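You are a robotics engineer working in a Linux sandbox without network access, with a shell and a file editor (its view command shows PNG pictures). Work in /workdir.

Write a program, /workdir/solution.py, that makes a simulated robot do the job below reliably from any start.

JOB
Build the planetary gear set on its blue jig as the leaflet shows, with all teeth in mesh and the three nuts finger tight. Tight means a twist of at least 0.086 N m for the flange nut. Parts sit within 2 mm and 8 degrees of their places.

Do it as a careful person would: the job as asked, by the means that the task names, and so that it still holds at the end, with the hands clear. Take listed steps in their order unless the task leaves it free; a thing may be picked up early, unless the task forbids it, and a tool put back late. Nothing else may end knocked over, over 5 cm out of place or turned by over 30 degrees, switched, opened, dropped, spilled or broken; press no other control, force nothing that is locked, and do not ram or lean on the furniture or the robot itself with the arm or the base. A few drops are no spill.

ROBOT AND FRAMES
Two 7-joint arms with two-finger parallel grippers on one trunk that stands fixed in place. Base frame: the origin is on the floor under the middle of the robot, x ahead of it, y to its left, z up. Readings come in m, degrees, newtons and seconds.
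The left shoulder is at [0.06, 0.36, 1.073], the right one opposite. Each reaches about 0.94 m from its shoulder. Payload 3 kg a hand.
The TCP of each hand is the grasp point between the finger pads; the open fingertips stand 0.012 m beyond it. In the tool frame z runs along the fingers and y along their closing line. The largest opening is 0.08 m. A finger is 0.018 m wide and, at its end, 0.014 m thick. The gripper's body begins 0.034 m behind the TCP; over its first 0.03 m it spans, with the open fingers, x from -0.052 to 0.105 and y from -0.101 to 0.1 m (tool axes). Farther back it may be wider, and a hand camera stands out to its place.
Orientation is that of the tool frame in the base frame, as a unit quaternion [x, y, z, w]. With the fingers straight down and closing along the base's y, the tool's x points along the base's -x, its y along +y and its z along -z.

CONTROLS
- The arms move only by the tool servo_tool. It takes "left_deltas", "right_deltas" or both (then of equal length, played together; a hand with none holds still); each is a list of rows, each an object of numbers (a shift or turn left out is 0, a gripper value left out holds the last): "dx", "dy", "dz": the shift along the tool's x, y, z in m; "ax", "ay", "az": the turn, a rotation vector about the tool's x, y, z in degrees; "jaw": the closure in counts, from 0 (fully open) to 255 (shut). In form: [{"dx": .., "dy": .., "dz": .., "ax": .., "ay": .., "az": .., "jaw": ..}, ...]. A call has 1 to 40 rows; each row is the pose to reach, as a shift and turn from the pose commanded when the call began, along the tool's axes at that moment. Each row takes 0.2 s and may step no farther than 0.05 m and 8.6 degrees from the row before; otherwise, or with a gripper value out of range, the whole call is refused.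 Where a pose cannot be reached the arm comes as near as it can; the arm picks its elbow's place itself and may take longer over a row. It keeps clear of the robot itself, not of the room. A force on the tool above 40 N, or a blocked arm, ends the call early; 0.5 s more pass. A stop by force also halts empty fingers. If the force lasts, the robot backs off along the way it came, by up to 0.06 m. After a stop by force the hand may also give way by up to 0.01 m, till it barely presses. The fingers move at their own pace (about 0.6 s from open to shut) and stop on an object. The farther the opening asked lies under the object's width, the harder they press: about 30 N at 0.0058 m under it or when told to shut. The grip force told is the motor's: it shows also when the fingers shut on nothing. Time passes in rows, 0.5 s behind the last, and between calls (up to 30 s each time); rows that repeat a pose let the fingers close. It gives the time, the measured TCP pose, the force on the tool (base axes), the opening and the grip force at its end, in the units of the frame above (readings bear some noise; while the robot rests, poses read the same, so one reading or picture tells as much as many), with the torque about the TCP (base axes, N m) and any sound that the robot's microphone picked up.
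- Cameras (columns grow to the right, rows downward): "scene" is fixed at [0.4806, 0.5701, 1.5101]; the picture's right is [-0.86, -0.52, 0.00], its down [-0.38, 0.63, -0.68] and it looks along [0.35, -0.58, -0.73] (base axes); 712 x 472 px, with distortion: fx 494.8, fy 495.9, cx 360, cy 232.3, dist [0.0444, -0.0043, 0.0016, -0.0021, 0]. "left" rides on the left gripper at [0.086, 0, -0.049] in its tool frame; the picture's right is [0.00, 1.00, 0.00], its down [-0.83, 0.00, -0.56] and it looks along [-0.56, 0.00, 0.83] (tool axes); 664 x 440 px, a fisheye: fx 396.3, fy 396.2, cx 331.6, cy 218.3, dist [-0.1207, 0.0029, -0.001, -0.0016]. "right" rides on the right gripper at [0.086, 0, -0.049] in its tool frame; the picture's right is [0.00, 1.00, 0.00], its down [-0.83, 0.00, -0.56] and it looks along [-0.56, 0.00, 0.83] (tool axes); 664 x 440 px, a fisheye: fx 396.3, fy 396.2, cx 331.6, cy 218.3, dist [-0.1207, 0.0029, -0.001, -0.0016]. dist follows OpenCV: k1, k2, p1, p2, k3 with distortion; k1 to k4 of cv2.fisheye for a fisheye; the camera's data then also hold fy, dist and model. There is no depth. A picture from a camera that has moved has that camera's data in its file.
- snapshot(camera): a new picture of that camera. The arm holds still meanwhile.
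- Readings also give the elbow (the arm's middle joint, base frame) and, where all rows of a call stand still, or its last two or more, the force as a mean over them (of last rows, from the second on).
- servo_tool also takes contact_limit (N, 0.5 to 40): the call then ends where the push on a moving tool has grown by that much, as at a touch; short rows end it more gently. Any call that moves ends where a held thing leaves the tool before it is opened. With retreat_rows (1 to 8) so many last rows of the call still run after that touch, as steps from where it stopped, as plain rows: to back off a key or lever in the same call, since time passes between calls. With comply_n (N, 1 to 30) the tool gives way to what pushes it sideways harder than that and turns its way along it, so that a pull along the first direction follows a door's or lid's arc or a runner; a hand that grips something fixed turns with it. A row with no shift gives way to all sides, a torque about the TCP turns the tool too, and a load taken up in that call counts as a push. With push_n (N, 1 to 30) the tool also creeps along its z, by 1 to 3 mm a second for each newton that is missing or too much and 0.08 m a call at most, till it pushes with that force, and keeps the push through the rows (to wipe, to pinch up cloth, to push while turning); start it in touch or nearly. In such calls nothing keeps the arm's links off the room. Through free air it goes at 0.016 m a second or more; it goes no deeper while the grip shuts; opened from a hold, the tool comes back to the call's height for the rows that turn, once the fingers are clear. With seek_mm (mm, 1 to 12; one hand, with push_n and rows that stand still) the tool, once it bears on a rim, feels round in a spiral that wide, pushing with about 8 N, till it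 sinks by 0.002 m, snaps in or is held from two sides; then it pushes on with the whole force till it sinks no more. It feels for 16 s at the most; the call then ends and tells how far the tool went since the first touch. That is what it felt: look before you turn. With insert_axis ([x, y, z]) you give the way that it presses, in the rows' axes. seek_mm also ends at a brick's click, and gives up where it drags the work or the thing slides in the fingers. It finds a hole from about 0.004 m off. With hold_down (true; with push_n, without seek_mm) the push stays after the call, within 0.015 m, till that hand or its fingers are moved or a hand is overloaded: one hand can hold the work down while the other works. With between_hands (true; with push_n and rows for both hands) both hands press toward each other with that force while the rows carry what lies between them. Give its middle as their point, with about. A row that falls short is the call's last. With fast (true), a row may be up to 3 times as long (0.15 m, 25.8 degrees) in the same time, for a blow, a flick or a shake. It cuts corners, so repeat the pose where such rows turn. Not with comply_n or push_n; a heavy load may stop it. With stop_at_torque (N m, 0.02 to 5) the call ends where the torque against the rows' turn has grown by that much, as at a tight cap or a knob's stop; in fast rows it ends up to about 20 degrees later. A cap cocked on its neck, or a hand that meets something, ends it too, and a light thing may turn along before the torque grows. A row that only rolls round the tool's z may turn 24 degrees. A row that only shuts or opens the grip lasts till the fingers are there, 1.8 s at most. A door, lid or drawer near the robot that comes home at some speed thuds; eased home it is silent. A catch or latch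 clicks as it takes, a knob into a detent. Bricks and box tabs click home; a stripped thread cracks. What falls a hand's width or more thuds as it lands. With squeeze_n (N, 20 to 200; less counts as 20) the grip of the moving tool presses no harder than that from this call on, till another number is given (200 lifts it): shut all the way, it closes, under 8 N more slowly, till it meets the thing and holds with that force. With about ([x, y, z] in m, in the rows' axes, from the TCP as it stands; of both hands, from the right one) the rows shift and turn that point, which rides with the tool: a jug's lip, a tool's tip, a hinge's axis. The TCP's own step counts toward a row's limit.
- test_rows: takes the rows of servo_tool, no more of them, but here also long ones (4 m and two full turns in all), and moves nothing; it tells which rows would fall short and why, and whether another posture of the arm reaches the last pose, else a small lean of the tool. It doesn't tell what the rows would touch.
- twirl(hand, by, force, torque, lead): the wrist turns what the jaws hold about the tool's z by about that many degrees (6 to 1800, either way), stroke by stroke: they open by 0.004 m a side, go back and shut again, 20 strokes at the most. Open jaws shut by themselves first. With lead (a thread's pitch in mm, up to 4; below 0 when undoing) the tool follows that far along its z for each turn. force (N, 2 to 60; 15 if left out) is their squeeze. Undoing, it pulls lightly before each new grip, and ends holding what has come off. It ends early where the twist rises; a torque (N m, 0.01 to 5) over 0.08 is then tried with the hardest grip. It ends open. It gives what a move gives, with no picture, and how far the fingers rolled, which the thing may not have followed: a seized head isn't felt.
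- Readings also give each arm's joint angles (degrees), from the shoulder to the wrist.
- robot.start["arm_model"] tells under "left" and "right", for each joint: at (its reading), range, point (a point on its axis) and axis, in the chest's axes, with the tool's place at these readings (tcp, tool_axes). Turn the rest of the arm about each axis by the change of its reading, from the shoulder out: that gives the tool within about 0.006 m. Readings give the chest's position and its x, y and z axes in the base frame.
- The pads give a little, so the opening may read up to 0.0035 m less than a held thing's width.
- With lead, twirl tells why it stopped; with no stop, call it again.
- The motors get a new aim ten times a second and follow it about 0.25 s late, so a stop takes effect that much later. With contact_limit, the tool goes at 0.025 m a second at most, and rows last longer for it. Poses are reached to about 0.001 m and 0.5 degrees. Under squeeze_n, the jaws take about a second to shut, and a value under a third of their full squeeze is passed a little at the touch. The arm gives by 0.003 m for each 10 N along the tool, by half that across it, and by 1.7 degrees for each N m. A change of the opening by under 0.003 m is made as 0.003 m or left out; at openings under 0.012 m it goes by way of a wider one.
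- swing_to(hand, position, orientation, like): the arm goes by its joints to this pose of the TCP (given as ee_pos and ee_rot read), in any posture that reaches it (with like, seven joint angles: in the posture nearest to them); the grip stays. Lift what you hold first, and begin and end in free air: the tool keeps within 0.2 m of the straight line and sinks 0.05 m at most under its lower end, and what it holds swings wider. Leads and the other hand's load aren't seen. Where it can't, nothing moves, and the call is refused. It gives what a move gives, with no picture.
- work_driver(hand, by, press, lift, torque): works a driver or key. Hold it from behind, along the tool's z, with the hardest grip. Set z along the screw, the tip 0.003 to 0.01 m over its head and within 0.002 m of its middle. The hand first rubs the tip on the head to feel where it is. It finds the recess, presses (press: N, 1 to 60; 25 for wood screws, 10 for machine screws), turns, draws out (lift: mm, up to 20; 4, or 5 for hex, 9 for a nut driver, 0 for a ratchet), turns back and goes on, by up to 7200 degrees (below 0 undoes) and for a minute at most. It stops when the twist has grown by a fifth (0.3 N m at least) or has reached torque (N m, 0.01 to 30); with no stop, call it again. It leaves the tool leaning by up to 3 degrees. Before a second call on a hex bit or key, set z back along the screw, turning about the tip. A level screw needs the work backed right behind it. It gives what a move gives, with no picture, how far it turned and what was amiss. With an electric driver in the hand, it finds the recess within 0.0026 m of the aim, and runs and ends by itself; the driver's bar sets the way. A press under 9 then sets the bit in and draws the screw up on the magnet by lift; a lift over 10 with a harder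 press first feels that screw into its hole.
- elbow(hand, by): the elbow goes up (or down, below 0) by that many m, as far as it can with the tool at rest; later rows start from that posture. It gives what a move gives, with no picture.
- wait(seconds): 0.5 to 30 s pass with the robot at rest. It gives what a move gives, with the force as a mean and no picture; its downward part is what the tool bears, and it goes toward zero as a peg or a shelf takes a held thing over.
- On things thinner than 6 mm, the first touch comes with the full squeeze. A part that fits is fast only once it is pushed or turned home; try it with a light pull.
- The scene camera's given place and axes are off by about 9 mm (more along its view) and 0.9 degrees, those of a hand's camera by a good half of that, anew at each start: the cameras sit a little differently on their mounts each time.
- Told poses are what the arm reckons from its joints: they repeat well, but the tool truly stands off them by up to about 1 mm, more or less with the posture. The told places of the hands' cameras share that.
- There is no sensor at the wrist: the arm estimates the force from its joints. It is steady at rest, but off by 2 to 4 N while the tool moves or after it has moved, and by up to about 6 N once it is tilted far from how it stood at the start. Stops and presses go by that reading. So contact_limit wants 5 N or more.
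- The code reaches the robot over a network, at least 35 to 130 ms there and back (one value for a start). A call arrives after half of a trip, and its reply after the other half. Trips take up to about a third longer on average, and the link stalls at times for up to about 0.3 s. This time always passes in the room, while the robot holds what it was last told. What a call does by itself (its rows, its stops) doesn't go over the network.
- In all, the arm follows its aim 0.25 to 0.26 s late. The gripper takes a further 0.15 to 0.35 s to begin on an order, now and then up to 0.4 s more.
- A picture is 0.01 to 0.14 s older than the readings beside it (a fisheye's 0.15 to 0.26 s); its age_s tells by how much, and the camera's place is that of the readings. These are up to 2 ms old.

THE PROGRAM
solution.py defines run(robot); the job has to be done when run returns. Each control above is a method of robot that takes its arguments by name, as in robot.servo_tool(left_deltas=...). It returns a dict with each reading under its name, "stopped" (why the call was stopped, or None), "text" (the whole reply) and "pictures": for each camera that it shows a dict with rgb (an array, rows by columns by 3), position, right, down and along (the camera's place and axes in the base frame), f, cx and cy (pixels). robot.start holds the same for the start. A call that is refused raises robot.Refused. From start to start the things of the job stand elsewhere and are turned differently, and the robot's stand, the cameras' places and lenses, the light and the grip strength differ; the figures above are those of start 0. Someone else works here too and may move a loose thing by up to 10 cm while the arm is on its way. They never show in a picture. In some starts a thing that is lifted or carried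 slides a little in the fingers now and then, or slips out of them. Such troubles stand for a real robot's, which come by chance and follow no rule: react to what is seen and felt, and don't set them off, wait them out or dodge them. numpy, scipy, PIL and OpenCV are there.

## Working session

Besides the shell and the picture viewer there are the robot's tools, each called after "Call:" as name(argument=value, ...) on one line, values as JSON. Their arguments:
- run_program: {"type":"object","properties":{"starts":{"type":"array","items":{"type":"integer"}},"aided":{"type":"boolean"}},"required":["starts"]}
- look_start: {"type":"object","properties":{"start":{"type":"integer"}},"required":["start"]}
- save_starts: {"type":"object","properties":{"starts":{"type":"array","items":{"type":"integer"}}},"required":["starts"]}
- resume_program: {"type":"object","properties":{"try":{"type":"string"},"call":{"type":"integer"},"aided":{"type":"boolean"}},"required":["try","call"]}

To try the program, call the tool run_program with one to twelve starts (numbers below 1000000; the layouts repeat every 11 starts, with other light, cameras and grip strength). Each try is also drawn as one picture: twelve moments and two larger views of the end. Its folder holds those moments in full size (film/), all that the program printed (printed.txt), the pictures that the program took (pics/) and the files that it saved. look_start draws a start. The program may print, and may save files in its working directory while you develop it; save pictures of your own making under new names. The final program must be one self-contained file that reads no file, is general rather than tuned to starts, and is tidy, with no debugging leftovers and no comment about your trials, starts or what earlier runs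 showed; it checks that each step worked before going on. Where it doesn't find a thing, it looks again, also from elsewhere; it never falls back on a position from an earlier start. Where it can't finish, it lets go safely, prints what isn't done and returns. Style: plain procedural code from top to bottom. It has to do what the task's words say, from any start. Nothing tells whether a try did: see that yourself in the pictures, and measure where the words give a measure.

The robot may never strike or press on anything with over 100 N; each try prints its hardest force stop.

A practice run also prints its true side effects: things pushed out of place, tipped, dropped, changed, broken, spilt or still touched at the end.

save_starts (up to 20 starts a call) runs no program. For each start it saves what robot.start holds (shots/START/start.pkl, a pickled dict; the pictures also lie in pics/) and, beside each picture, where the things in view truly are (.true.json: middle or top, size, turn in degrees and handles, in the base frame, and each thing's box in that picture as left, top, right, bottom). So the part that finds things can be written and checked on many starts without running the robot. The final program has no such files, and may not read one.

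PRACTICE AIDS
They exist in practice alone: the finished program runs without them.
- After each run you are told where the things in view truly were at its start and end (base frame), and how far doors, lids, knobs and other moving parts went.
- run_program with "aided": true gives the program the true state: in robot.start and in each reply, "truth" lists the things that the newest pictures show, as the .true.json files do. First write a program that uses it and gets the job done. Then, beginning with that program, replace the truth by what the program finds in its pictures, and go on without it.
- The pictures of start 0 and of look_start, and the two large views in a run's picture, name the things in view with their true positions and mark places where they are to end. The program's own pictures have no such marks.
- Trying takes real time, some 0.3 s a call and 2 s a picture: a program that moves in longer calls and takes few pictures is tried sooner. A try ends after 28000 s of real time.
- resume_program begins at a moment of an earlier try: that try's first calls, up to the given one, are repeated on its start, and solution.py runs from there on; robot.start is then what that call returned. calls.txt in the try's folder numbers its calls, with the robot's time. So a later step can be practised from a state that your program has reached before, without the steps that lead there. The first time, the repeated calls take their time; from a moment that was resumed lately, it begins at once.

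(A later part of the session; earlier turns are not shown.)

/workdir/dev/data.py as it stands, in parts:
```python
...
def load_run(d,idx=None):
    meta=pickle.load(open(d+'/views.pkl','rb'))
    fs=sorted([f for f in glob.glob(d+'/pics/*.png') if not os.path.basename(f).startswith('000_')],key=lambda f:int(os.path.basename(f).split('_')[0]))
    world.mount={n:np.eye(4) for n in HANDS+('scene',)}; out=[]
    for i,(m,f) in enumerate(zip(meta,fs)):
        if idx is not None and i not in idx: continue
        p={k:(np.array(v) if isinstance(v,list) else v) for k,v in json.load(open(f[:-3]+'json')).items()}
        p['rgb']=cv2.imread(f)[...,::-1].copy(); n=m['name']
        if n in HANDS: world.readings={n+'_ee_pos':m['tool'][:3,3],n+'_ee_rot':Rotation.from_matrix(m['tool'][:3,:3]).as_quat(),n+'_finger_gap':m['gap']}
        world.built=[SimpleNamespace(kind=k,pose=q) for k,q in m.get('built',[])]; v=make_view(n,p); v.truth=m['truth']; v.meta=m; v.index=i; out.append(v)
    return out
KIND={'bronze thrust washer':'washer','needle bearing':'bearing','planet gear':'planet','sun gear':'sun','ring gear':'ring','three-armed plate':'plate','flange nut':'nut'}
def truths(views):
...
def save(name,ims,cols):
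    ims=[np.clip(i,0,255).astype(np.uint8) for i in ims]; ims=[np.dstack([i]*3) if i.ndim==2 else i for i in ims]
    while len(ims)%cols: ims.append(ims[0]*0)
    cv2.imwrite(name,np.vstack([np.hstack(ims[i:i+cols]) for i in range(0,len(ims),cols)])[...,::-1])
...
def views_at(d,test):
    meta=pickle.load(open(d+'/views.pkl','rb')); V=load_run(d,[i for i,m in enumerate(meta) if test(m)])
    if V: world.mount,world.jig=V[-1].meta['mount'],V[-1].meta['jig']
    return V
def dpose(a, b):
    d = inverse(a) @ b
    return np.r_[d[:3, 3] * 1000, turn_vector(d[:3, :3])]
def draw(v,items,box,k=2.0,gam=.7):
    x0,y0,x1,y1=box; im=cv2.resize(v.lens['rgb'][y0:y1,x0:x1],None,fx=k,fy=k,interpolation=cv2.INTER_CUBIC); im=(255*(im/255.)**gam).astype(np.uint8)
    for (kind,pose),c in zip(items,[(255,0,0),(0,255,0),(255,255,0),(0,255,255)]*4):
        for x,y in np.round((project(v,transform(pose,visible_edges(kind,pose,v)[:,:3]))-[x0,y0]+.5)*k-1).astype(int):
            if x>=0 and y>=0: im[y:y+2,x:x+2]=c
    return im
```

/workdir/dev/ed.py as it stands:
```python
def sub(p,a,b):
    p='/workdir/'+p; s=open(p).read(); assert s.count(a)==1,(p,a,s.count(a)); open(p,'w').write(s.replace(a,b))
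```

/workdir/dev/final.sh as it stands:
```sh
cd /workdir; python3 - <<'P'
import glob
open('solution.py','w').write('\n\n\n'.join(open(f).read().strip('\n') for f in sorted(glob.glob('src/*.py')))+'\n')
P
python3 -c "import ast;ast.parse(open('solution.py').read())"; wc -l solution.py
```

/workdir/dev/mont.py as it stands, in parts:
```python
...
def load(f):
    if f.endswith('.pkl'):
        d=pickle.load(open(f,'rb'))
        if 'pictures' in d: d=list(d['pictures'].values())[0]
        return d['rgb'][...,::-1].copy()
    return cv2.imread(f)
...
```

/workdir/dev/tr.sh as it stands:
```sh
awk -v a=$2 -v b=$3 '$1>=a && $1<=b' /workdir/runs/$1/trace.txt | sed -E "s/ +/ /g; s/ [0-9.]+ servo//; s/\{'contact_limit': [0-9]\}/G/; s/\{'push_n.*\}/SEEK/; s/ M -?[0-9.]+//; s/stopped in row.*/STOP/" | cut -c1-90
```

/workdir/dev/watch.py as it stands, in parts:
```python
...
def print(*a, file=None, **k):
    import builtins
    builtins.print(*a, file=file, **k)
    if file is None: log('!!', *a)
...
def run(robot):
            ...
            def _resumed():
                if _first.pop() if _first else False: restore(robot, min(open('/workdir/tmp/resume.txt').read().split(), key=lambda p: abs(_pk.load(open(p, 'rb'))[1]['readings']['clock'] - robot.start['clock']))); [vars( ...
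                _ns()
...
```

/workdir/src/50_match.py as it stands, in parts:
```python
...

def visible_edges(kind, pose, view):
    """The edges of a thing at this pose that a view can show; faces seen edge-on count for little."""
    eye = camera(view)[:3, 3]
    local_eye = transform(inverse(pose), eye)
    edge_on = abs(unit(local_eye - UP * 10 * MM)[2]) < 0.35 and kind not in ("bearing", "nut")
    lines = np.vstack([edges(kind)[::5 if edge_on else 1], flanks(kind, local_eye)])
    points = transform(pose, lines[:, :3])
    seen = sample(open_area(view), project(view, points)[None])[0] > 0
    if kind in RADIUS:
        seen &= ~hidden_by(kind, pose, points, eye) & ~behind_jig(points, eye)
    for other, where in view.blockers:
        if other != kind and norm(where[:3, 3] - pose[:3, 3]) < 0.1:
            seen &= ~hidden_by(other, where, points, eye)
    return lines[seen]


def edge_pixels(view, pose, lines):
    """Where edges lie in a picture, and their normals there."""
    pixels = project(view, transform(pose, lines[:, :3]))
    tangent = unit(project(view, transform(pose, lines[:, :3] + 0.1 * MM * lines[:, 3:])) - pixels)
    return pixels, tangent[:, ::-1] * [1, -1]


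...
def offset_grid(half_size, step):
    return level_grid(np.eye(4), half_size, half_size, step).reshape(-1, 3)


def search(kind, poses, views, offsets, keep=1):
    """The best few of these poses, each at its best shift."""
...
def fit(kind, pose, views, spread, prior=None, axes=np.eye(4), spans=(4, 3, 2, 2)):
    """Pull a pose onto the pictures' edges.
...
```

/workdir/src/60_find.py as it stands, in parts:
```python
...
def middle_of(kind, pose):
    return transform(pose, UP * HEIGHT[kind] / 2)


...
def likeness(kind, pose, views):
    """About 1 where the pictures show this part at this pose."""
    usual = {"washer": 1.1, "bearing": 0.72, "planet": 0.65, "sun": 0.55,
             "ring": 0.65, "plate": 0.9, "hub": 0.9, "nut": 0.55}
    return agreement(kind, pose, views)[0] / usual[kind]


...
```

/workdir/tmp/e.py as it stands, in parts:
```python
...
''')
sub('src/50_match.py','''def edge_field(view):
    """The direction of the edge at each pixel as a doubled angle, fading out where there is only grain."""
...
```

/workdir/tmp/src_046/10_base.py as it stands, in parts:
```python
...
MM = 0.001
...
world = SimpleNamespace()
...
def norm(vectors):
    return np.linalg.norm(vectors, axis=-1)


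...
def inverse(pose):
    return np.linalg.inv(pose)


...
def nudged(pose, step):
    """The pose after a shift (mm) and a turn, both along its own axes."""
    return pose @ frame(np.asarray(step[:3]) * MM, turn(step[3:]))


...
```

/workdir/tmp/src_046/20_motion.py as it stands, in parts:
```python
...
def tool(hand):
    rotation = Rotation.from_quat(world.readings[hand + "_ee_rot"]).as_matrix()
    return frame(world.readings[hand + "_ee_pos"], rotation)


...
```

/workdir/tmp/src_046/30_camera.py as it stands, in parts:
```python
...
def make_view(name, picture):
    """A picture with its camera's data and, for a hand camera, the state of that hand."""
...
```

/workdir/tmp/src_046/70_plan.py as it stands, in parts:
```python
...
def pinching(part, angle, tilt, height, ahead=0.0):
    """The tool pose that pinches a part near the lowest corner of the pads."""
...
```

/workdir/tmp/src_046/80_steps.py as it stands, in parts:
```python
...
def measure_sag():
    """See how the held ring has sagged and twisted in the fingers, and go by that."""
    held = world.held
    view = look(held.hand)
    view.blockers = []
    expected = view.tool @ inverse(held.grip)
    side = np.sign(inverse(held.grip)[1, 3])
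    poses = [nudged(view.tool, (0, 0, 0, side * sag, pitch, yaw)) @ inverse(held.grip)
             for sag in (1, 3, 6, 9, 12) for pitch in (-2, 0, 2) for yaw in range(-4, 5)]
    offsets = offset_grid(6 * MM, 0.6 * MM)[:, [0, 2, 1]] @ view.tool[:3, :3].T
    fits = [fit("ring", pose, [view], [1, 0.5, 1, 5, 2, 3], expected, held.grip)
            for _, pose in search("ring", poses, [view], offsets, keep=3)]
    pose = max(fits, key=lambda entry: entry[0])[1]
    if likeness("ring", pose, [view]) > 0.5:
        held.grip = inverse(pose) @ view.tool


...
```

```bash
cd /workdir; tail -22 runs/047_start103/log.txt; ls runs/047_start103/cp*; grep -h -A4 "PICK ring" runs/0{28,31,33}*/log.txt | grep -E "inhand|  in |seat ring" | cut -c1-170 | head -70
```

```text
373|556   in [ 0.3 -0.1 -0.4] up 0
376|559   seat planet 0.91 [-0.8 -0.4 -0.6  0.6] true[ 0.3 -0.6  0.2] y48.0 t0
376|559 PICK sun right tilt 30 cost 2.13 gap 29 at [ 930.4 -306.4  740. ] lean 0
390|580   got [-1.1  0.4 -0. ] gap 20.80 N 28.60
400|599   in [-0.1  0.4 -0.2] up 0
403|603   seat sun 1.28 [-0.5  0.  -0.1  0.4] true[0.3 0.5 0.2] y-15.0 t0
407|612   seat planet 0.75 [-0.2 -0.2 -0.2 -1. ] true[0.4 0.6 0.2] y121.0 t0
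407|612   seat planet 1.17 [ 0.1 -0.1 -0.4  0.1] true[0.1 0.4 0.2] y-168.0 t0
407|612   seat planet 0.99 [ 0.3 -0.2  0.1 21.2] true[ 0.3 -0.6  0.2] y46.0 t0
407|612 PICK ring left tilt 30 cost 3.78 gap 19 at [613.6 159.7 745.3] lean 5
420|630   got [-0.4 -0.1 -0.2] gap 10.20 N 27.80
425|644   inhand used [-1.1 -0.1  0.5 -1.6  0.1 -0.2] true[ 0.7  0.1 -1. ] y-44.0 t1
430|654   in [ 0.   0.1 -1.3] up 16
433|657   seat ring 1.09 [-0.7  0.5 -0.1  1.7] true[0.3 0.5 0.2] y-42.0 t0
433|657 PICK plate left tilt 0 cost 0.42 gap 42 at [808.1 268.6 748.7] lean 0
448|677   got [-0.2 -0.6 -0.5] gap 33.80 N 27.50
452|683   twist [ 2.  -0.2 -0.1 -0.4 -0.6  0.3] true[11.3 -0.8 -2.3] y-90.0 t0
462|702   seek it sank and bears again, or is held from two 
462|702   in [-0.6  1.1  2.3] up 0
465|706   seat plate 0.77 [ 0.5 -0.8 -0.2  0.3] true[11.3  0.5 -0.3] y-90.0 t0
467|710 !! The gear set is built and its nuts are tight.
467|710 END built 10 left 0 real 563
runs/047_start103/cp_0.pkl
runs/047_start103/cp_110.pkl
runs/047_start103/cp_137.pkl
runs/047_start103/cp_154.pkl
runs/047_start103/cp_193.pkl
runs/047_start103/cp_217.pkl
runs/047_start103/cp_249.pkl
runs/047_start103/cp_256.pkl
runs/047_start103/cp_295.pkl
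runs/047_start103/cp_320.pkl
runs/047_start103/cp_350.pkl
runs/047_start103/cp_376.pkl
runs/047_start103/cp_403.pkl
runs/047_start103/cp_42.pkl
runs/047_start103/cp_433.pkl
runs/047_start103/cp_79.pkl
320|514   inhand used [-0.1  0.  -0.6 -0.   0.5  0.5] true[-0.4  0.1 -0.9] y39.0 t0
326|524   in [ 0.4  0.4 -1.2] up 16
329|528   seat ring 0.93 [0.2 0.9 0.4 6.6] true[-0.2  0.4 -0.1] y38.0 t0
362|566   inhand used [ 0.7  0.1 -0.3 -0.9  0.7 -0. ] true[0.6 0.5 0.5] y37.0 t0
370|579   in [-0.2 -0.  -1.4] up 16
373|583   seat ring 1.01 [-0.3  0.7  0.4  0.1] true[-0.   0.5  0.2] y37.0 t0
340|514   inhand used [-0.7  0.2 -0.5 -1.3  1.8  0. ] true[-0.7  0.7  0. ] y130.0 t1
348|526   in [ 0.4 -0.8 -1.7] up 16
351|530   seat ring 1.23 [-0.6 -0.4  0.7  0.6] true[-1.   0.7 -0.3] y131.0 t0
316|511   inhand used [-0.7  0.  -0.7 -0.9  1.8 -0. ] true[0.4 0.5 0.9] y43.0 t1
325|524   in [ 0.   0.4 -0.4] up 16
328|528   seat ring 1.09 [-1.6 -0.1 -0.   0.3] true[-0.7 -0.1  0.1] y44.0 t0
383|645   inhand used [ 0.9  0.5  4.  -1.   0.1  0.2] true[ 0.1 -0.5 -0.8] y110.0 t1
389|654   in [ 0.3  0.1 -1.5] up 16
392|658   seat ring 0.94 [-0.6 -0.2  0.6 -0.3] true[-0.4 -1.2 -0.2] y109.0 t0
319|506   inhand used [-0.7  0.1 -0.4 -0.4  0.7  0.5] true[-0.5 -0.7 -1. ] y36.0 t0
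326|518   in [-0.2  0.5 -1.7] up 16
329|522   seat ring 0.99 [0.3 0.3 0.9 6.8] true[-0.7 -0.1 -0. ] y36.0 t0
430|688   inhand used [-0. -0.  0. -0. -0.  0.] true[ 0.2  0.  -1. ] y-15.0 t0
438|700   in [ 0.5 -0.  -1. ] up 16
441|704   seat ring 0.85 [-0.4  0.6  0.5 -0.2] true[ 0.1 -0.   0.1] y-15.0 t0
378|576   inhand used [ 0.5 -0.  -0.6  0.   0.6  0.5] true[ 0.2  0.4 -0.8] y43.0 t0
382|585   in [-0.1  0.1 -0.7] up 16
385|588   seat ring 1.05 [0.1 0.2 0.2 6.9] true[-0.   0.6 -0.2] y44.0 t0
323|502   inhand used [ 0.3 -0.1 -0.8 -0.2  0.6  0.5] true[-0.3 -0.3 -0.5] y30.0 t0
331|515   in [-0.3  0.3 -0.6] up 16
334|519   seat ring 1.05 [-0.1  0.1  0.5  0.4] true[-0.2  0.5  0.1] y30.0 t0
363|645   inhand used [ 0.2  0.2 -0.8 -0.2  0.4 -0.4] true[-0.1  0.4 -0.4] y-30.0 t0
367|654   in [ 0.1 -0.2 -1. ] up 16
370|658   seat ring 0.96 [0.  0.4 0.3 0.2] true[0.1 0.4 0.1] y-30.0 t0
394|619   inhand used [ 0.1 -0.4 -0.6 -1.5  1.1  0.3] true[0.5 0.1 2.3] y43.0 t0
402|631   in [ 0.2 -0.1 -1.1] up 16
405|635   seat ring 1.09 [-0.1 -0.3 -0.2 -0. ] true[ 0.  -0.1  1.1] y43.0 t0
360|590   inhand used [ 0.4 -0.1 -0.3 -0.3  0.3  0.1] true[0.6 0.8 0.2] y56.0 t0
364|599   in [-0.4  0.1 -1. ] up 16
367|603   seat ring 0.83 [-0.2  0.6  0.1  6.3] true[-0.1 -0.   0.4] y56.0 t0
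324|535   inhand used [-0.3 -0.2 -0.8 -0.9  0.8  0.8] true[-0.2 -0.5 -0.5] y176.0 t1
332|548   in [ 0.3  0.4 -0.9] up 16
335|552   seat ring 0.91 [0.1 0.4 0.9 0.4] true[-0.1  0.3  0.4] y177.0 t0
315|486   inhand used [-0.  0.  0.  0. -0.  0.] true[ 0.5  0.2 -1.5] y-9.0 t0
324|499   in [ 0.1 -0.5 -0.5] up 16
327|502   seat ring 0.88 [-0.2 -0.   0.3  0. ] true[-0.7  0.  -0.1] y-8.0 t0
334|527   inhand used [ 0.3  0.4 -0.4 -0.6  0.4  0.1] true[ 0.4 -0.4 -0.6] y50.0 t0
339|537   in [-0.5 -0.3 -1.2] up 16
342|541   seat ring 0.85 [0.1 0.  0.6 6.6] true[-0.1  0.6 -0. ] y50.0 t0
308|482   inhand used [ 0.2  0.1 -0.3 -0.2  0.5  0.4] true[-0.3 -0.1  1. ] y37.0 t0
316|495   in [ 0.  -0.2 -1. ] up 16
319|498   seat ring 0.99 [-0.2  0.4  0.3  0.4] true[-0.3 -0.1  0.9] y37.0 t0
328|488   inhand used [ 1.   0.2 -1.2 -0.6  0.6  0. ] true[ 0.4 -0.4 -1. ] y-96.0 t0
336|500   in [-0.4 -0.4 -1.1] up 16
339|504   seat ring 0.96 [ 0.4 -0.5 -0.1 -0.1] true[ 0.1 -0.5 -0. ] y-97.0 t0
382|600   inhand used [ 1.6 -0.3 -0.6 -0.8  0.1 -0.3] true[0.4 0.9 0.3] y46.0 t0
385|607   in [ 0.2 -1.  -0.7] up 16
388|611   seat ring 0.97 [0.1 0.6 0.5 6. ] true[0.3 0.3 0.4] y45.0 t0
350|537   inhand used [-0.8 -0.2 -0.7 -1.   1.2  0.7] true[ 0.1 -0.9  0.1] y30.0 t1
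356|547   in [-0.2  0.4 -1.5] up 16
359|551   seat ring 0.95 [0.3 0.2 0.7 0.2] true[-0.7 -0.  -0.2] y30.0 t0
```

```bash
cd /workdir; cat > tmp/sag103.py <<'E'
exec(open('dev/data.py').read())
d='runs/047_start103'
V=views_at(d,lambda m:m['held'] and m['held'][0]=='ring'); v=V[0]
grip=v.meta['held'][1]
print('047 cam',v.lens['position'],v.lens['right'],v.lens['along'])
f='runs/046_start103/pics/478_left.png'
p={k:(np.array(x) if isinstance(x,list) else x) for k,x in json.load(open(f[:-3]+'json')).items()}; p['rgb']=cv2.imread(f)[...,::-1].copy()
np.set_printoptions(precision=3)
print('047 cam',v.lens['position'],v.lens['right'],v.lens['along']); print('046 cam',p['position'],p['right'],p['along'])
np.set_printoptions(precision=1)
q=dict(v.lens); q['rgb']=p['rgb']; w=make_view('left',q)
ims=[]
for view in (v,w):
    world.held=SimpleNamespace(hand='left',grip=grip.copy())
    look=lambda h: view
    measure_sag()
    pose=view.tool@inverse(world.held.grip)
    print(dpose(world.held.grip,grip),'lik',likeness('ring',pose,[view]),'exp lik',likeness('ring',view.tool@inverse(grip),[view]))
    ims.append(draw(view,[('ring',pose)],(0,100,420,440),k=1.8))
save('tmp/m.png',ims,2)
E
python3 tmp/sag103.py
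```

```text
047 cam [ 0.8 -0.   1. ] [ 0.2 -1.   0. ] [-0.1 -0.  -1. ]
047 cam [ 0.821 -0.037  0.956] [ 0.215 -0.977  0.   ] [-0.072 -0.016 -0.997]
046 cam [0.695 0.107 0.906] [ 0.355  0.935 -0.001] [ 0.625 -0.239 -0.743]
[-1.1 -0.1  0.5 -1.6  0.1 -0.2] lik 1.0988154437070898 exp lik 0.536630129606272
[ 0. -0. -0.  0.  0. -0.] lik -0.03470549313850875 exp lik -0.03470549313850875
```

View /workdir/tmp/m.png

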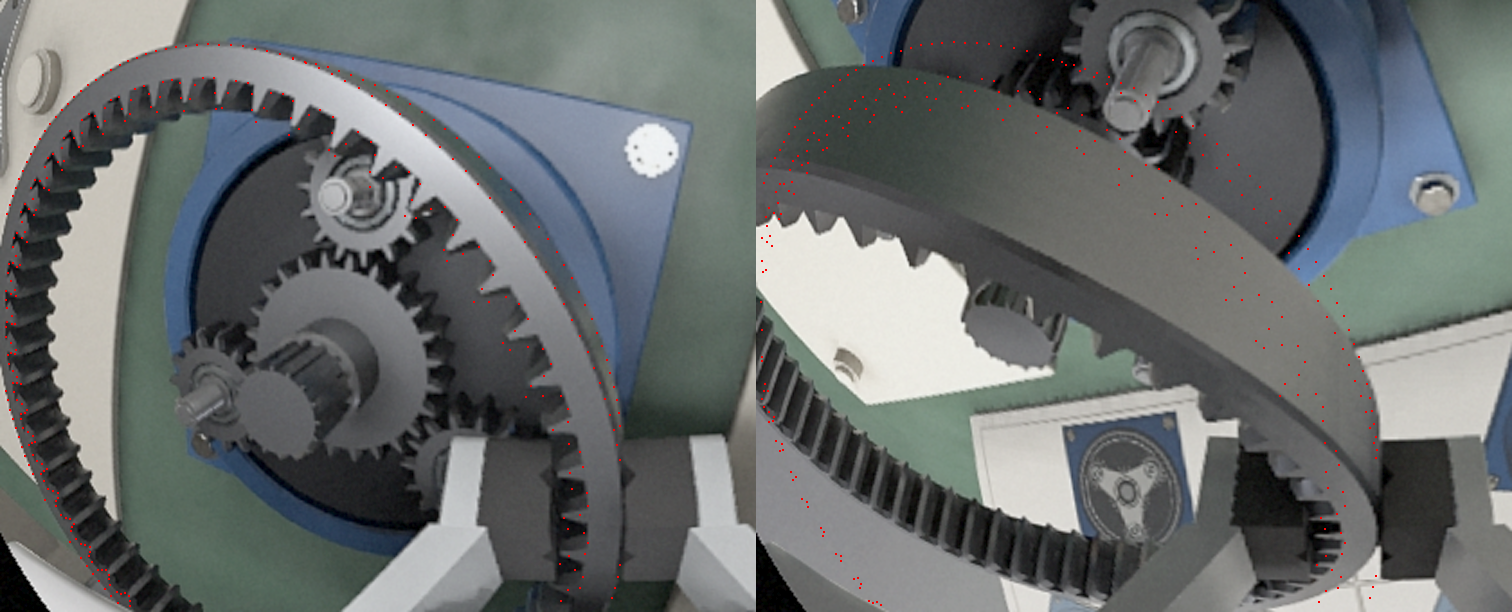

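```bash
cd /workdir; cat >> tmp/sag103.py <<'E'
ims=[]
part=SimpleNamespace(kind='ring',pose=np.eye(4))
for tilt in (-8,):
    g=pinching(part,360/108,tilt,6)
    world.held=SimpleNamespace(hand='left',grip=g.copy()); view=w
    measure_sag()
    pose=view.tool@inverse(world.held.grip)
    print(tilt,dpose(world.held.grip,g),'lik',likeness('ring',pose,[view]),'exp lik',likeness('ring',view.tool@inverse(g),[view]), 'ring shift',dpose(inverse(g),inverse(world.held.grip)))
    ims.append(draw(view,[('ring',pose)],(0,100,420,440),k=1.8))
    expected=view.tool@inverse(g); side=np.sign(inverse(g)[1,3])
    poses=[nudged(view.tool,(0,0,0,side*sag,pitch,yaw))@inverse(g) for sag in (-1,1,3,6,9,12) for pitch in (-6,-4,-2,0,2,4,6) for yaw in range(-6,7)]
    offsets=offset_grid(9*MM,.6*MM)[:,[0,2,1]]@view.tool[:3,:3].T
    fits=[fit('ring',pose,[view],[1,.5,1,5,2,3],expected,g) for _,pose in search('ring',poses,[view],offsets,keep=12)]
    for s,pose in sorted(fits,key=lambda e:-e[0]): print(round(s/.65,2),dpose(inverse(pose)@view.tool,g),'ring',dpose(expected,pose))
    ims.append(draw(view,[('ring',max(fits,key=lambda e:e[0])[1]),('ring',expected)],(0,100,420,440),k=1.8))
save('tmp/m.png',ims,2)
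E
python3 tmp/sag103.py | tail -13
```

```text
-8 [ 1.5 -0.1  3.5 -0.6 -1.5 -4. ] lik 0.7894011118933826 exp lik 0.07351975173407456 ring shift [ 3.9  0.4 -3.7  0.1 -1.5  4.1]
0.97 [-0.1 -0.1  1.5 -0.3 -0.2  0.5] ring [-0.1 -0.  -1.9  0.4 -0.2 -0.5]
0.93 [-0.3 -0.3  1.2 -0.9  0.1  1. ] ring [-0.5 -0.1 -2.3  1.   0.2 -0.8]
0.88 [-0.5  0.1  1.7 -0.2 -0.1  0.9] ring [-0.2  0.1 -1.9  0.3 -0.1 -0.8]
0.79 [ 1.7 -0.1  3.5 -0.6 -1.5 -4.1] ring [ 3.8  0.3 -3.7  0.1 -1.5  4.1]
0.79 [ 1.5 -0.1  3.5 -0.6 -1.5 -4. ] ring [ 3.9  0.4 -3.7  0.1 -1.5  4.1]
0.76 [-3.8 -0.3  1.7 -0.3  0.2  4.2] ring [-0.7  0.  -2.1  0.9  0.3 -4.1]
0.74 [-1.1 -0.1  2.3 -0.3 -1.2  0.8] ring [ 0.9  0.1 -2.6  0.5 -1.2 -0.8]
0.74 [-1.4 -0.   2.5 -0.2 -1.1  0.9] ring [ 1.   0.1 -2.7  0.4 -1.1 -0.9]
0.73 [-0.7 -0.   2.5 -0.6 -1.   0.2] ring [ 1.1  0.2 -3.   0.6 -1.  -0.1]
0.43 [-0.   0.   0.5 -1.4 -0.1  0.7] ring [-0.4  0.4 -2.1  1.5 -0.1 -0.5]
0.42 [ 0.   0.1  0.4 -1.3 -0.1  0.7] ring [-0.6  0.4 -1.9  1.4 -0.  -0.6]
0.38 [-0.2 -0.   0.2 -1.4 -0.1  1. ] ring [-0.6  0.4 -1.9  1.6 -0.  -0.8]
```

View /workdir/tmp/m.png

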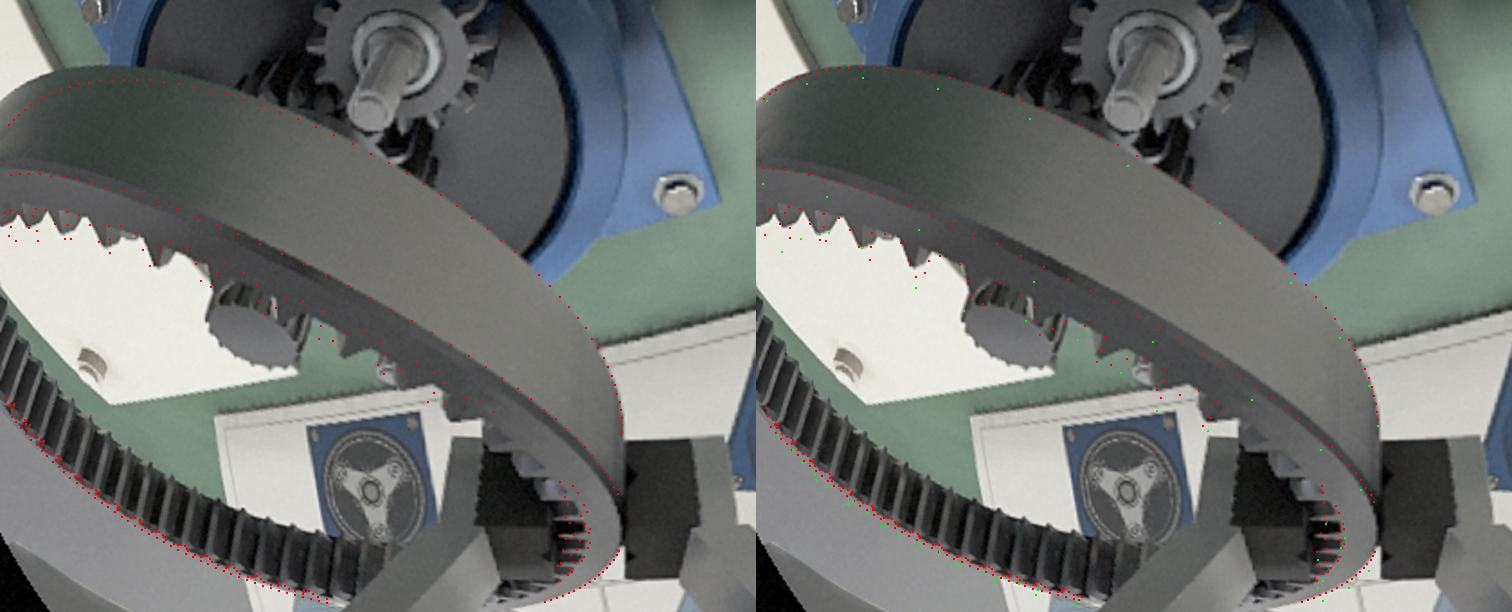

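```bash
cd /workdir; cat > tmp/sagall.py <<'E'
exec(open('dev/data.py').read())
old_ve=visible_edges
src=open('src/50_match.py').read()
a=src.index('def visible_edges'); b=src.index('def edge_pixels')
exec(src[a:b].replace('def visible_edges','def new_ve').replace('("bearing", "nut")','("bearing", "nut", "ring")'))
def meas(view,g,keep):
    view.blockers=[]
    expected=view.tool@inverse(g); side=np.sign(inverse(g)[1,3])
    poses=[nudged(view.tool,(0,0,0,side*sag,pitch,yaw))@inverse(g) for sag in (1,3,6,9,12) for pitch in (-2,0,2) for yaw in range(-4,5)]
    offsets=offset_grid(6*MM,.6*MM)[:,[0,2,1]]@view.tool[:3,:3].T
    fits=[fit('ring',pose,[view],[1,.5,1,5,2,3],expected,g) for _,pose in search('ring',poses,[view],offsets,keep=keep)]
    fits.sort(key=lambda e:-e[0])
    s,pose=fits[0]
    rival=max([t for t,p in fits if norm((p-pose)[:2,3])>1.5*MM]+[0])
    return s/.65,pose,rival/.65
cases=[]
for d in sorted(glob.glob('runs/0[2-4]*_start*')):
    if not os.path.exists(d+'/views.pkl') or int(d[5:8])<21: continue
    try: V=views_at(d,lambda m:m.get('held') and m['held'][0]=='ring')
    except Exception as e: continue
    for v in V[:2]:
        g=v.meta['held'][1]; out=[d[5:],'tilt %3d'%round(np.degrees(np.arctan2(g[2,0],-g[2,2])))]
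        ts=[t for t in v.truth or [] if t['name']=='ring gear']
        todo=[(v,g,out,ts)]
        if '047' in d:
            q=dict(v.lens); q['rgb']=cv2.imread('runs/046_start103/pics/478_left.png')[...,::-1].copy()
            todo.append((make_view('left',q),pinching(SimpleNamespace(kind='ring',pose=np.eye(4)),360/108,-8,6),['046_103','tilt  -8'],[]))
        for v,g,out,ts in todo:
            for ve,keep in ((old_ve,3),(new_ve,12)):
                visible_edges=ve
                s,pose,r=meas(v,g,keep)
                out+=['| %.2f/%.2f'%(s,r),dpose(v.tool@inverse(g),pose)[[0,1,2,5]]]
                if ts: out+=['e%.1f'%(norm((np.array(ts[0]['centre'])-middle_of('ring',pose))[:2])*1000)]
            print(*out,flush=True)
E
python3 tmp/sagall.py
```

```text
021_start25 tilt   0 | 0.99/0.00 [-0.1 -1.3 -1.7 -0.1] e0.5 | 1.01/0.77 [-0.  -1.2 -1.7  0.1] e0.5
021_start29 tilt   0 | 0.92/0.00 [ 0.8  0.4 -1.1 -0.4] e1.2 | 0.92/0.65 [ 0.8  0.4 -1.1 -0.4] e1.2
021_start32 tilt   0 | 0.90/0.66 [ 0.4 -0.3 -0.3 -0.6] e0.5 | 0.90/0.66 [ 0.4 -0.3 -0.3 -0.6] e0.5
021_start33 tilt   0 | 0.85/0.00 [-0.7  1.1 -1.7 -0.1] e0.4 | 0.85/0.00 [-0.4  0.8 -2.  -0.5] e0.7
021_start34 tilt   0 | 1.03/0.00 [ 0.1 -0.5  0.1 -0.1] e0.6 | 1.03/0.74 [ 0.1 -0.5  0.1 -0.1] e0.6
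021_start37 tilt   0 | 1.09/0.00 [-0.3 -0.5  0.2  0.1] e0.3 | 1.09/0.74 [-0.3 -0.5  0.2  0.1] e0.3
026_start28 tilt  -8 | 0.00/0.00 [ 0. -0. -0. -0.] e0.8 | 0.00/0.00 [ 0. -0. -0. -0.] e0.8
028_start44 tilt   0 | 0.98/0.00 [-0.3  0.4  0.6 -0.5] e0.4 | 0.98/0.61 [-0.3  0.4  0.6 -0.5] e0.4
028_start45 tilt   8 | 0.97/0.00 [ 0.6 -0.7 -0.5 -0.1] e0.8 | 0.97/0.00 [ 0.6 -0.7 -0.5 -0.1] e0.8
028_start46 tilt  22 | 0.94/0.00 [ 0.6 -0.1 -1.  -0.5] e1.0 | 1.01/0.00 [ 0.5 -0.4  1.   0.2] e1.3
028_start47 tilt  22 | 0.94/0.00 [-0.  -0.3 -0.4 -0.3] e0.7 | 0.94/0.00 [-0.  -0.3 -0.4 -0.3] e0.6
028_start48 tilt  -8 | 1.04/0.00 [ 0.3  0.8 -5.3 -0.1] e0.5 | 1.05/0.00 [ 0.2  0.8 -5.2  0.4] e0.5
028_start49 tilt   0 | 0.99/0.00 [ 0.  -0.2 -0.  -0.5] e0.9 | 0.99/0.72 [ 0.  -0.2 -0.  -0.5] e0.9
028_start50 tilt  -8 | 0.39/0.00 [-0.1  0.2 -0.9 -0.2] e0.2 | 0.90/0.70 [-0.2 -0.4 -0.2  0.4] e0.6
028_start51 tilt   0 | 0.97/0.00 [ 0.5  1.   0.6 -0.5] e0.5 | 0.97/0.71 [ 0.5  1.   0.6 -0.5] e0.5
028_start52 tilt   0 | 0.91/0.00 [ 0.7  0.7  0.6 -0.5] e0.4 | 0.91/0.65 [0.6 0.8 0.7 0.4] e0.2
028_start53 tilt   0 | 1.07/0.00 [0.3 0.  0.5 0.4] e0.4 | 1.07/0.83 [0.3 0.  0.5 0.4] e0.4
028_start54 tilt   8 | 1.01/0.00 [ 0.8  0.2 -1.1 -0.5] e0.6 | 1.02/0.00 [ 0.9  0.3 -0.9 -0.7] e0.6
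031_start1013 tilt   0 | 0.88/0.00 [ 0.3 -0.5 -0.  -0.1] e1.0 | 0.88/0.67 [ 0.3 -0.5 -0.  -0.1] e1.0
031_start25 tilt   0 | 0.90/0.00 [ 0.7  0.4 -0.2 -0.8] e0.5 | 0.91/0.75 [0.8 0.4 0.2 0.1] e0.6
031_start28 tilt  -8 | 0.44/0.00 [ 0.1  0.5 -0.4  0.3] e0.6 | 1.14/0.73 [-0.1  1.  -0.4 -0.3] e0.7
031_start29 tilt   0 | 0.79/0.00 [ 0.6  0.2 -0.3 -0.1] e0.5 | 0.89/0.44 [ 0.7  0.2  0.3 -0.3] e0.6
031_start33 tilt   0 | 0.96/0.00 [-0.4  0.7  0.1 -0.4] e0.3 | 0.96/0.68 [-0.4  0.7  0.1 -0.4] e0.3
031_start35 tilt   8 | 0.94/0.00 [ 1.1  0.3  0.6 -0.1] e0.6 | 0.96/0.00 [ 1.   0.1 -0.7 -0.6] e0.4
031_start40 tilt   0 | 1.16/0.00 [ 0.4  1.2 -0.3  0.3] e1.0 | 1.16/0.84 [ 0.4  1.2 -0.3  0.3] e1.0
031_start65 tilt   8 | 1.02/0.00 [ 0.3  0.1 -0.4 -0.8] e0.9 | 1.06/0.00 [ 0.2 -0.1 -0.7 -0.6] e0.9
047_start103 tilt  30 | 1.10/0.00 [ 0.2  0.2 -2.6 -0.6] e0.7 | 1.11/0.00 [ 0.3  0.5 -2.  -0.3] e0.5
046_103 tilt  -8 | 0.79/0.74 [ 3.9  0.4 -3.7  4.1] | 1.05/0.79 [-0.6 -0.3 -1.7  0.5]
```

```bash
cd /workdir; cat > tmp/e.py <<'E'
exec(open('dev/ed.py').read())
sub('src/50_match.py','''kind not in ("bearing", "nut")
    lines''','''kind not in ("bearing", "nut", "ring")
    lines''')
sub('src/80_steps.py','''search("ring", poses, [view], offsets, keep=3)]''','''search("ring", poses, [view], offsets, keep=12)]''')
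import pickle
c,d=pickle.load(open('runs/047_start103/cp_403.pkl','rb')); d['stale']=True
pickle.dump((446,d),open('tmp/cp103.pkl','wb'))
open('tmp/resume.txt','w').write('/workdir/tmp/cp103.pkl')
E
python3 tmp/e.py; bash dev/build.sh tmp/stop10.py
```

```text
(no output)
```

Call:
resume_program(try="046_start103", call=446, aided=true)

```text
start 103: the program ran to its end; ended at 901 s after 117 calls; force stops 0; side effects: none; picture: runs/048_start103/film.png
truly, at the start (base frame, m): bronze thrust washer middle [0.833, -0.247, 0.759], turned -90.0 degrees; needle bearing middle [0.869, 0.074, 0.749], turned 158.0 degrees; planet gear middle [0.623, -0.021, 0.749], turned -126.0 degrees; needle bearing middle [0.628, 0.053, 0.749], turned -80.0 degrees; planet gear middle [0.679, -0.142, 0.757], turned 60.0 degrees; needle bearing middle [0.815, -0.332, 0.749], turned -77.0 degrees; planet gear middle [0.745, -0.229, 0.757], turned 44.0 degrees; sun gear middle [0.93, -0.306, 0.769], turned 22.0 degrees; ring gear middle [0.61, 0.163, 0.755], turned 83.0 degrees; three-armed plate middle [0.803, 0.288, 0.756], turned -107.0 degrees; flange nut middle [0.615, -0.129, 0.763], turned -90.0 degrees; flange nut middle [0.615, -0.195, 0.763], turned -90.0 degrees; flange nut middle [0.615, -0.261, 0.763], turned -90.0 degrees; parts board middle [0.728, 0.231, 0.751], turned -91.0 degrees; parts board middle [0.735, -0.195, 0.751], turned -90.0 degrees
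truly, at the end (base frame, m): planet gear middle [0.803, 0.015, 0.789], turned -169.0 degrees; planet gear middle [0.738, -0.023, 0.789], turned 93.0 degrees; planet gear middle [0.738, 0.052, 0.789], turned 167.0 degrees; sun gear middle [0.76, 0.014, 0.809], turned 1.0 degrees; ring gear middle [0.759, 0.015, 0.789], turned 96.0 degrees; three-armed plate middle [0.754, 0.005, 0.807], turned 150.0 degrees; flange nut middle [0.615, -0.129, 0.763], turned -90.0 degrees; flange nut middle [0.615, -0.195, 0.763], turned -90.0 degrees; flange nut middle [0.615, -0.261, 0.763], turned -90.0 degrees; parts board middle [0.728, 0.231, 0.751], turned -91.0 degrees
The gear set is built and its nuts are tight.
```

```bash
cd /workdir; cat runs/048_start103/log.txt; bash dev/tr.sh 048_start103 508 530
```

```text
493|767   seat planet 0.54 [-0.3  0.6  0.3  1. ] true[0.4 0.6 0.2] y-167.0 t0
493|767   seat planet 1.15 [-0.3 -0.5 -0.3 20.6] true[0.1 0.4 0.2] y164.0 t0
493|767   seat planet 1.06 [-0.4 -0.1 -0.  19.9] true[0.3 0.4 0.2] y92.0 t0
499|776   seat ring 0.29 [-1.5  0.  -1.   0.6] true[-3.7  1.5 10.2] y105.0 t8
499|776   seat ring 0.18 [ 0.6 -1.3 -0.1  1.3] true[-3.7  1.5 10.2] y105.0 t8
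499|776   seat ring 0.34 [-1.1  0.2 -1.7  5.5] true[-3.7  1.5 10.2] y105.0 t8
499|776 hunt ring [(array([756.8,  15.7, 789.4]), 8)]
499|776 survey 5 of 5 min 0.72
501|803   seat planet 0.55 [-1.   0.5  0.3  0.5] true[0.4 0.6 0.2] y-167.0 t0
501|803   seat planet 1.18 [-0.2 -0.1 -0.4 20.8] true[0.1 0.4 0.2] y164.0 t0
501|803   seat planet 1.02 [-0.2 -0.3 -0.2 20.1] true[0.3 0.4 0.2] y92.0 t0
501|803 PICK ring left tilt 30 cost 3.74 gap 19 at [756.8  15.7 789.4] lean 8
515|824   got [-0.7 -0.2 -0.4] gap 10.50 N 28.50
519|831   inhand used [-0.2 -0.2 -0.4 -1.3  2.6 -0.7] true[0.4 0.8 0.9] y96.0 t1
524|840   in [ 0.7  0.2 -0.2] up 16
527|844   seat ring 1.10 [-1.2  0.4 -0.2 -0.2] true[-0.7  0.5  0.2] y96.0 t0
527|844 PICK plate left tilt 8 cost 0.39 gap 42 at [792.7 291.8 748.7] lean 0
542|864   got [-0.2 -0.8 -0.6] gap 33.80 N 27.60
546|870   twist [-0.2 -0.1 -0.1 -0.1  0.1 -0.1] true[-4.7 -9.2 -0. ] y150.0 t0
557|889   seek it sank and bears again, or is held from two 
557|889   in [-0.9 -0.4  2.6] up 0
560|893   seat plate 0.79 [-1.3 -0.5 -0.8  0. ] true[-5.7 -9.5 -0.3] y150.0 t0
563|901 !! The gear set is built and its nuts are tight.
563|901 END built 10 left 0 real 568
508 l 2 [773.1 -44.6 833.2] F [-0.4 0.8 -1.4] gap 18.9 
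509 l 2 [772.6 -43.6 832.3] F [-0.4 0.8 -1. ] gap 18.9 
510 l 2 [773.3 -44.7 831.5] F [-0.3 1.1 -0.6] gap 18.9 
511 l 2 [773.5 -44.4 831.4] F [-0.4 1.1 -0.8] gap 18.9 
512 l 2 [773.1 -43.2 831.5] F [ 0.3 0.7 -0.8] gap 18.9 
513 l 11 G [776.3 -44.6 806.2] F [ 0.5 0.5 -1. ] gap 18.9 
514 l 2 [776.3 -44.6 806.2] F [ 0.8 0.3 -1.8] gap 10.5 
515 l 7 [776.6 -44.9 827.9] F [ 0.6 1. -6.6] gap 10.5 
516 l 18 [776.6 -45.1 889.8] F [ 0.2 -0.6 -5.6] gap 10.5 
517 l 5 [771.9 -47.3 889.4] F [ 0.7 -1.7 -5.8] gap 10.5 
518 l 4 [771.7 -48.2 870.9] F [ 1. 0.2 -5.4] gap 10.5 
520 l 5 G [771.8 -47.8 860.1] F [-0.6 0.1 -5.3] gap 10.5 
521 l 18 G [771.4 -48.2 815.1] F [ 0. -0.2 -5.1] gap 10.5 
522 l 2 [772. -48.2 814.8] F [ 0.2 -0.4 -5.3] gap 10.5 
523 l 2 [772.1 -48.1 814.9] F [ 0.2 -0.3 -5.3] gap 10.5 
524 l 3 G [772.8 -47.8 810.5] F [ 0.9 0.2 -4.8] gap 10.5 
525 l 2 [772.4 -47.3 810.6] F [ 1.1 -0.3 -0.3] gap 16.7 
526 l 9 [772.4 -47.4 855.3] F [-0.6 -0.4 -1. ] gap 16.7 
528 l 2 [772.4 -47.9 890.2] F [ 0.8 0.9 -1.2] gap 16.7 
529 l 16 [795.5 279.7 890. ] F [ 0.4 -1.8 -0.4] gap 41.5 
```

```bash
cd /workdir; bash dev/final.sh; cp solution.py tmp/solution_049.py
```

```text
1776 solution.py
```

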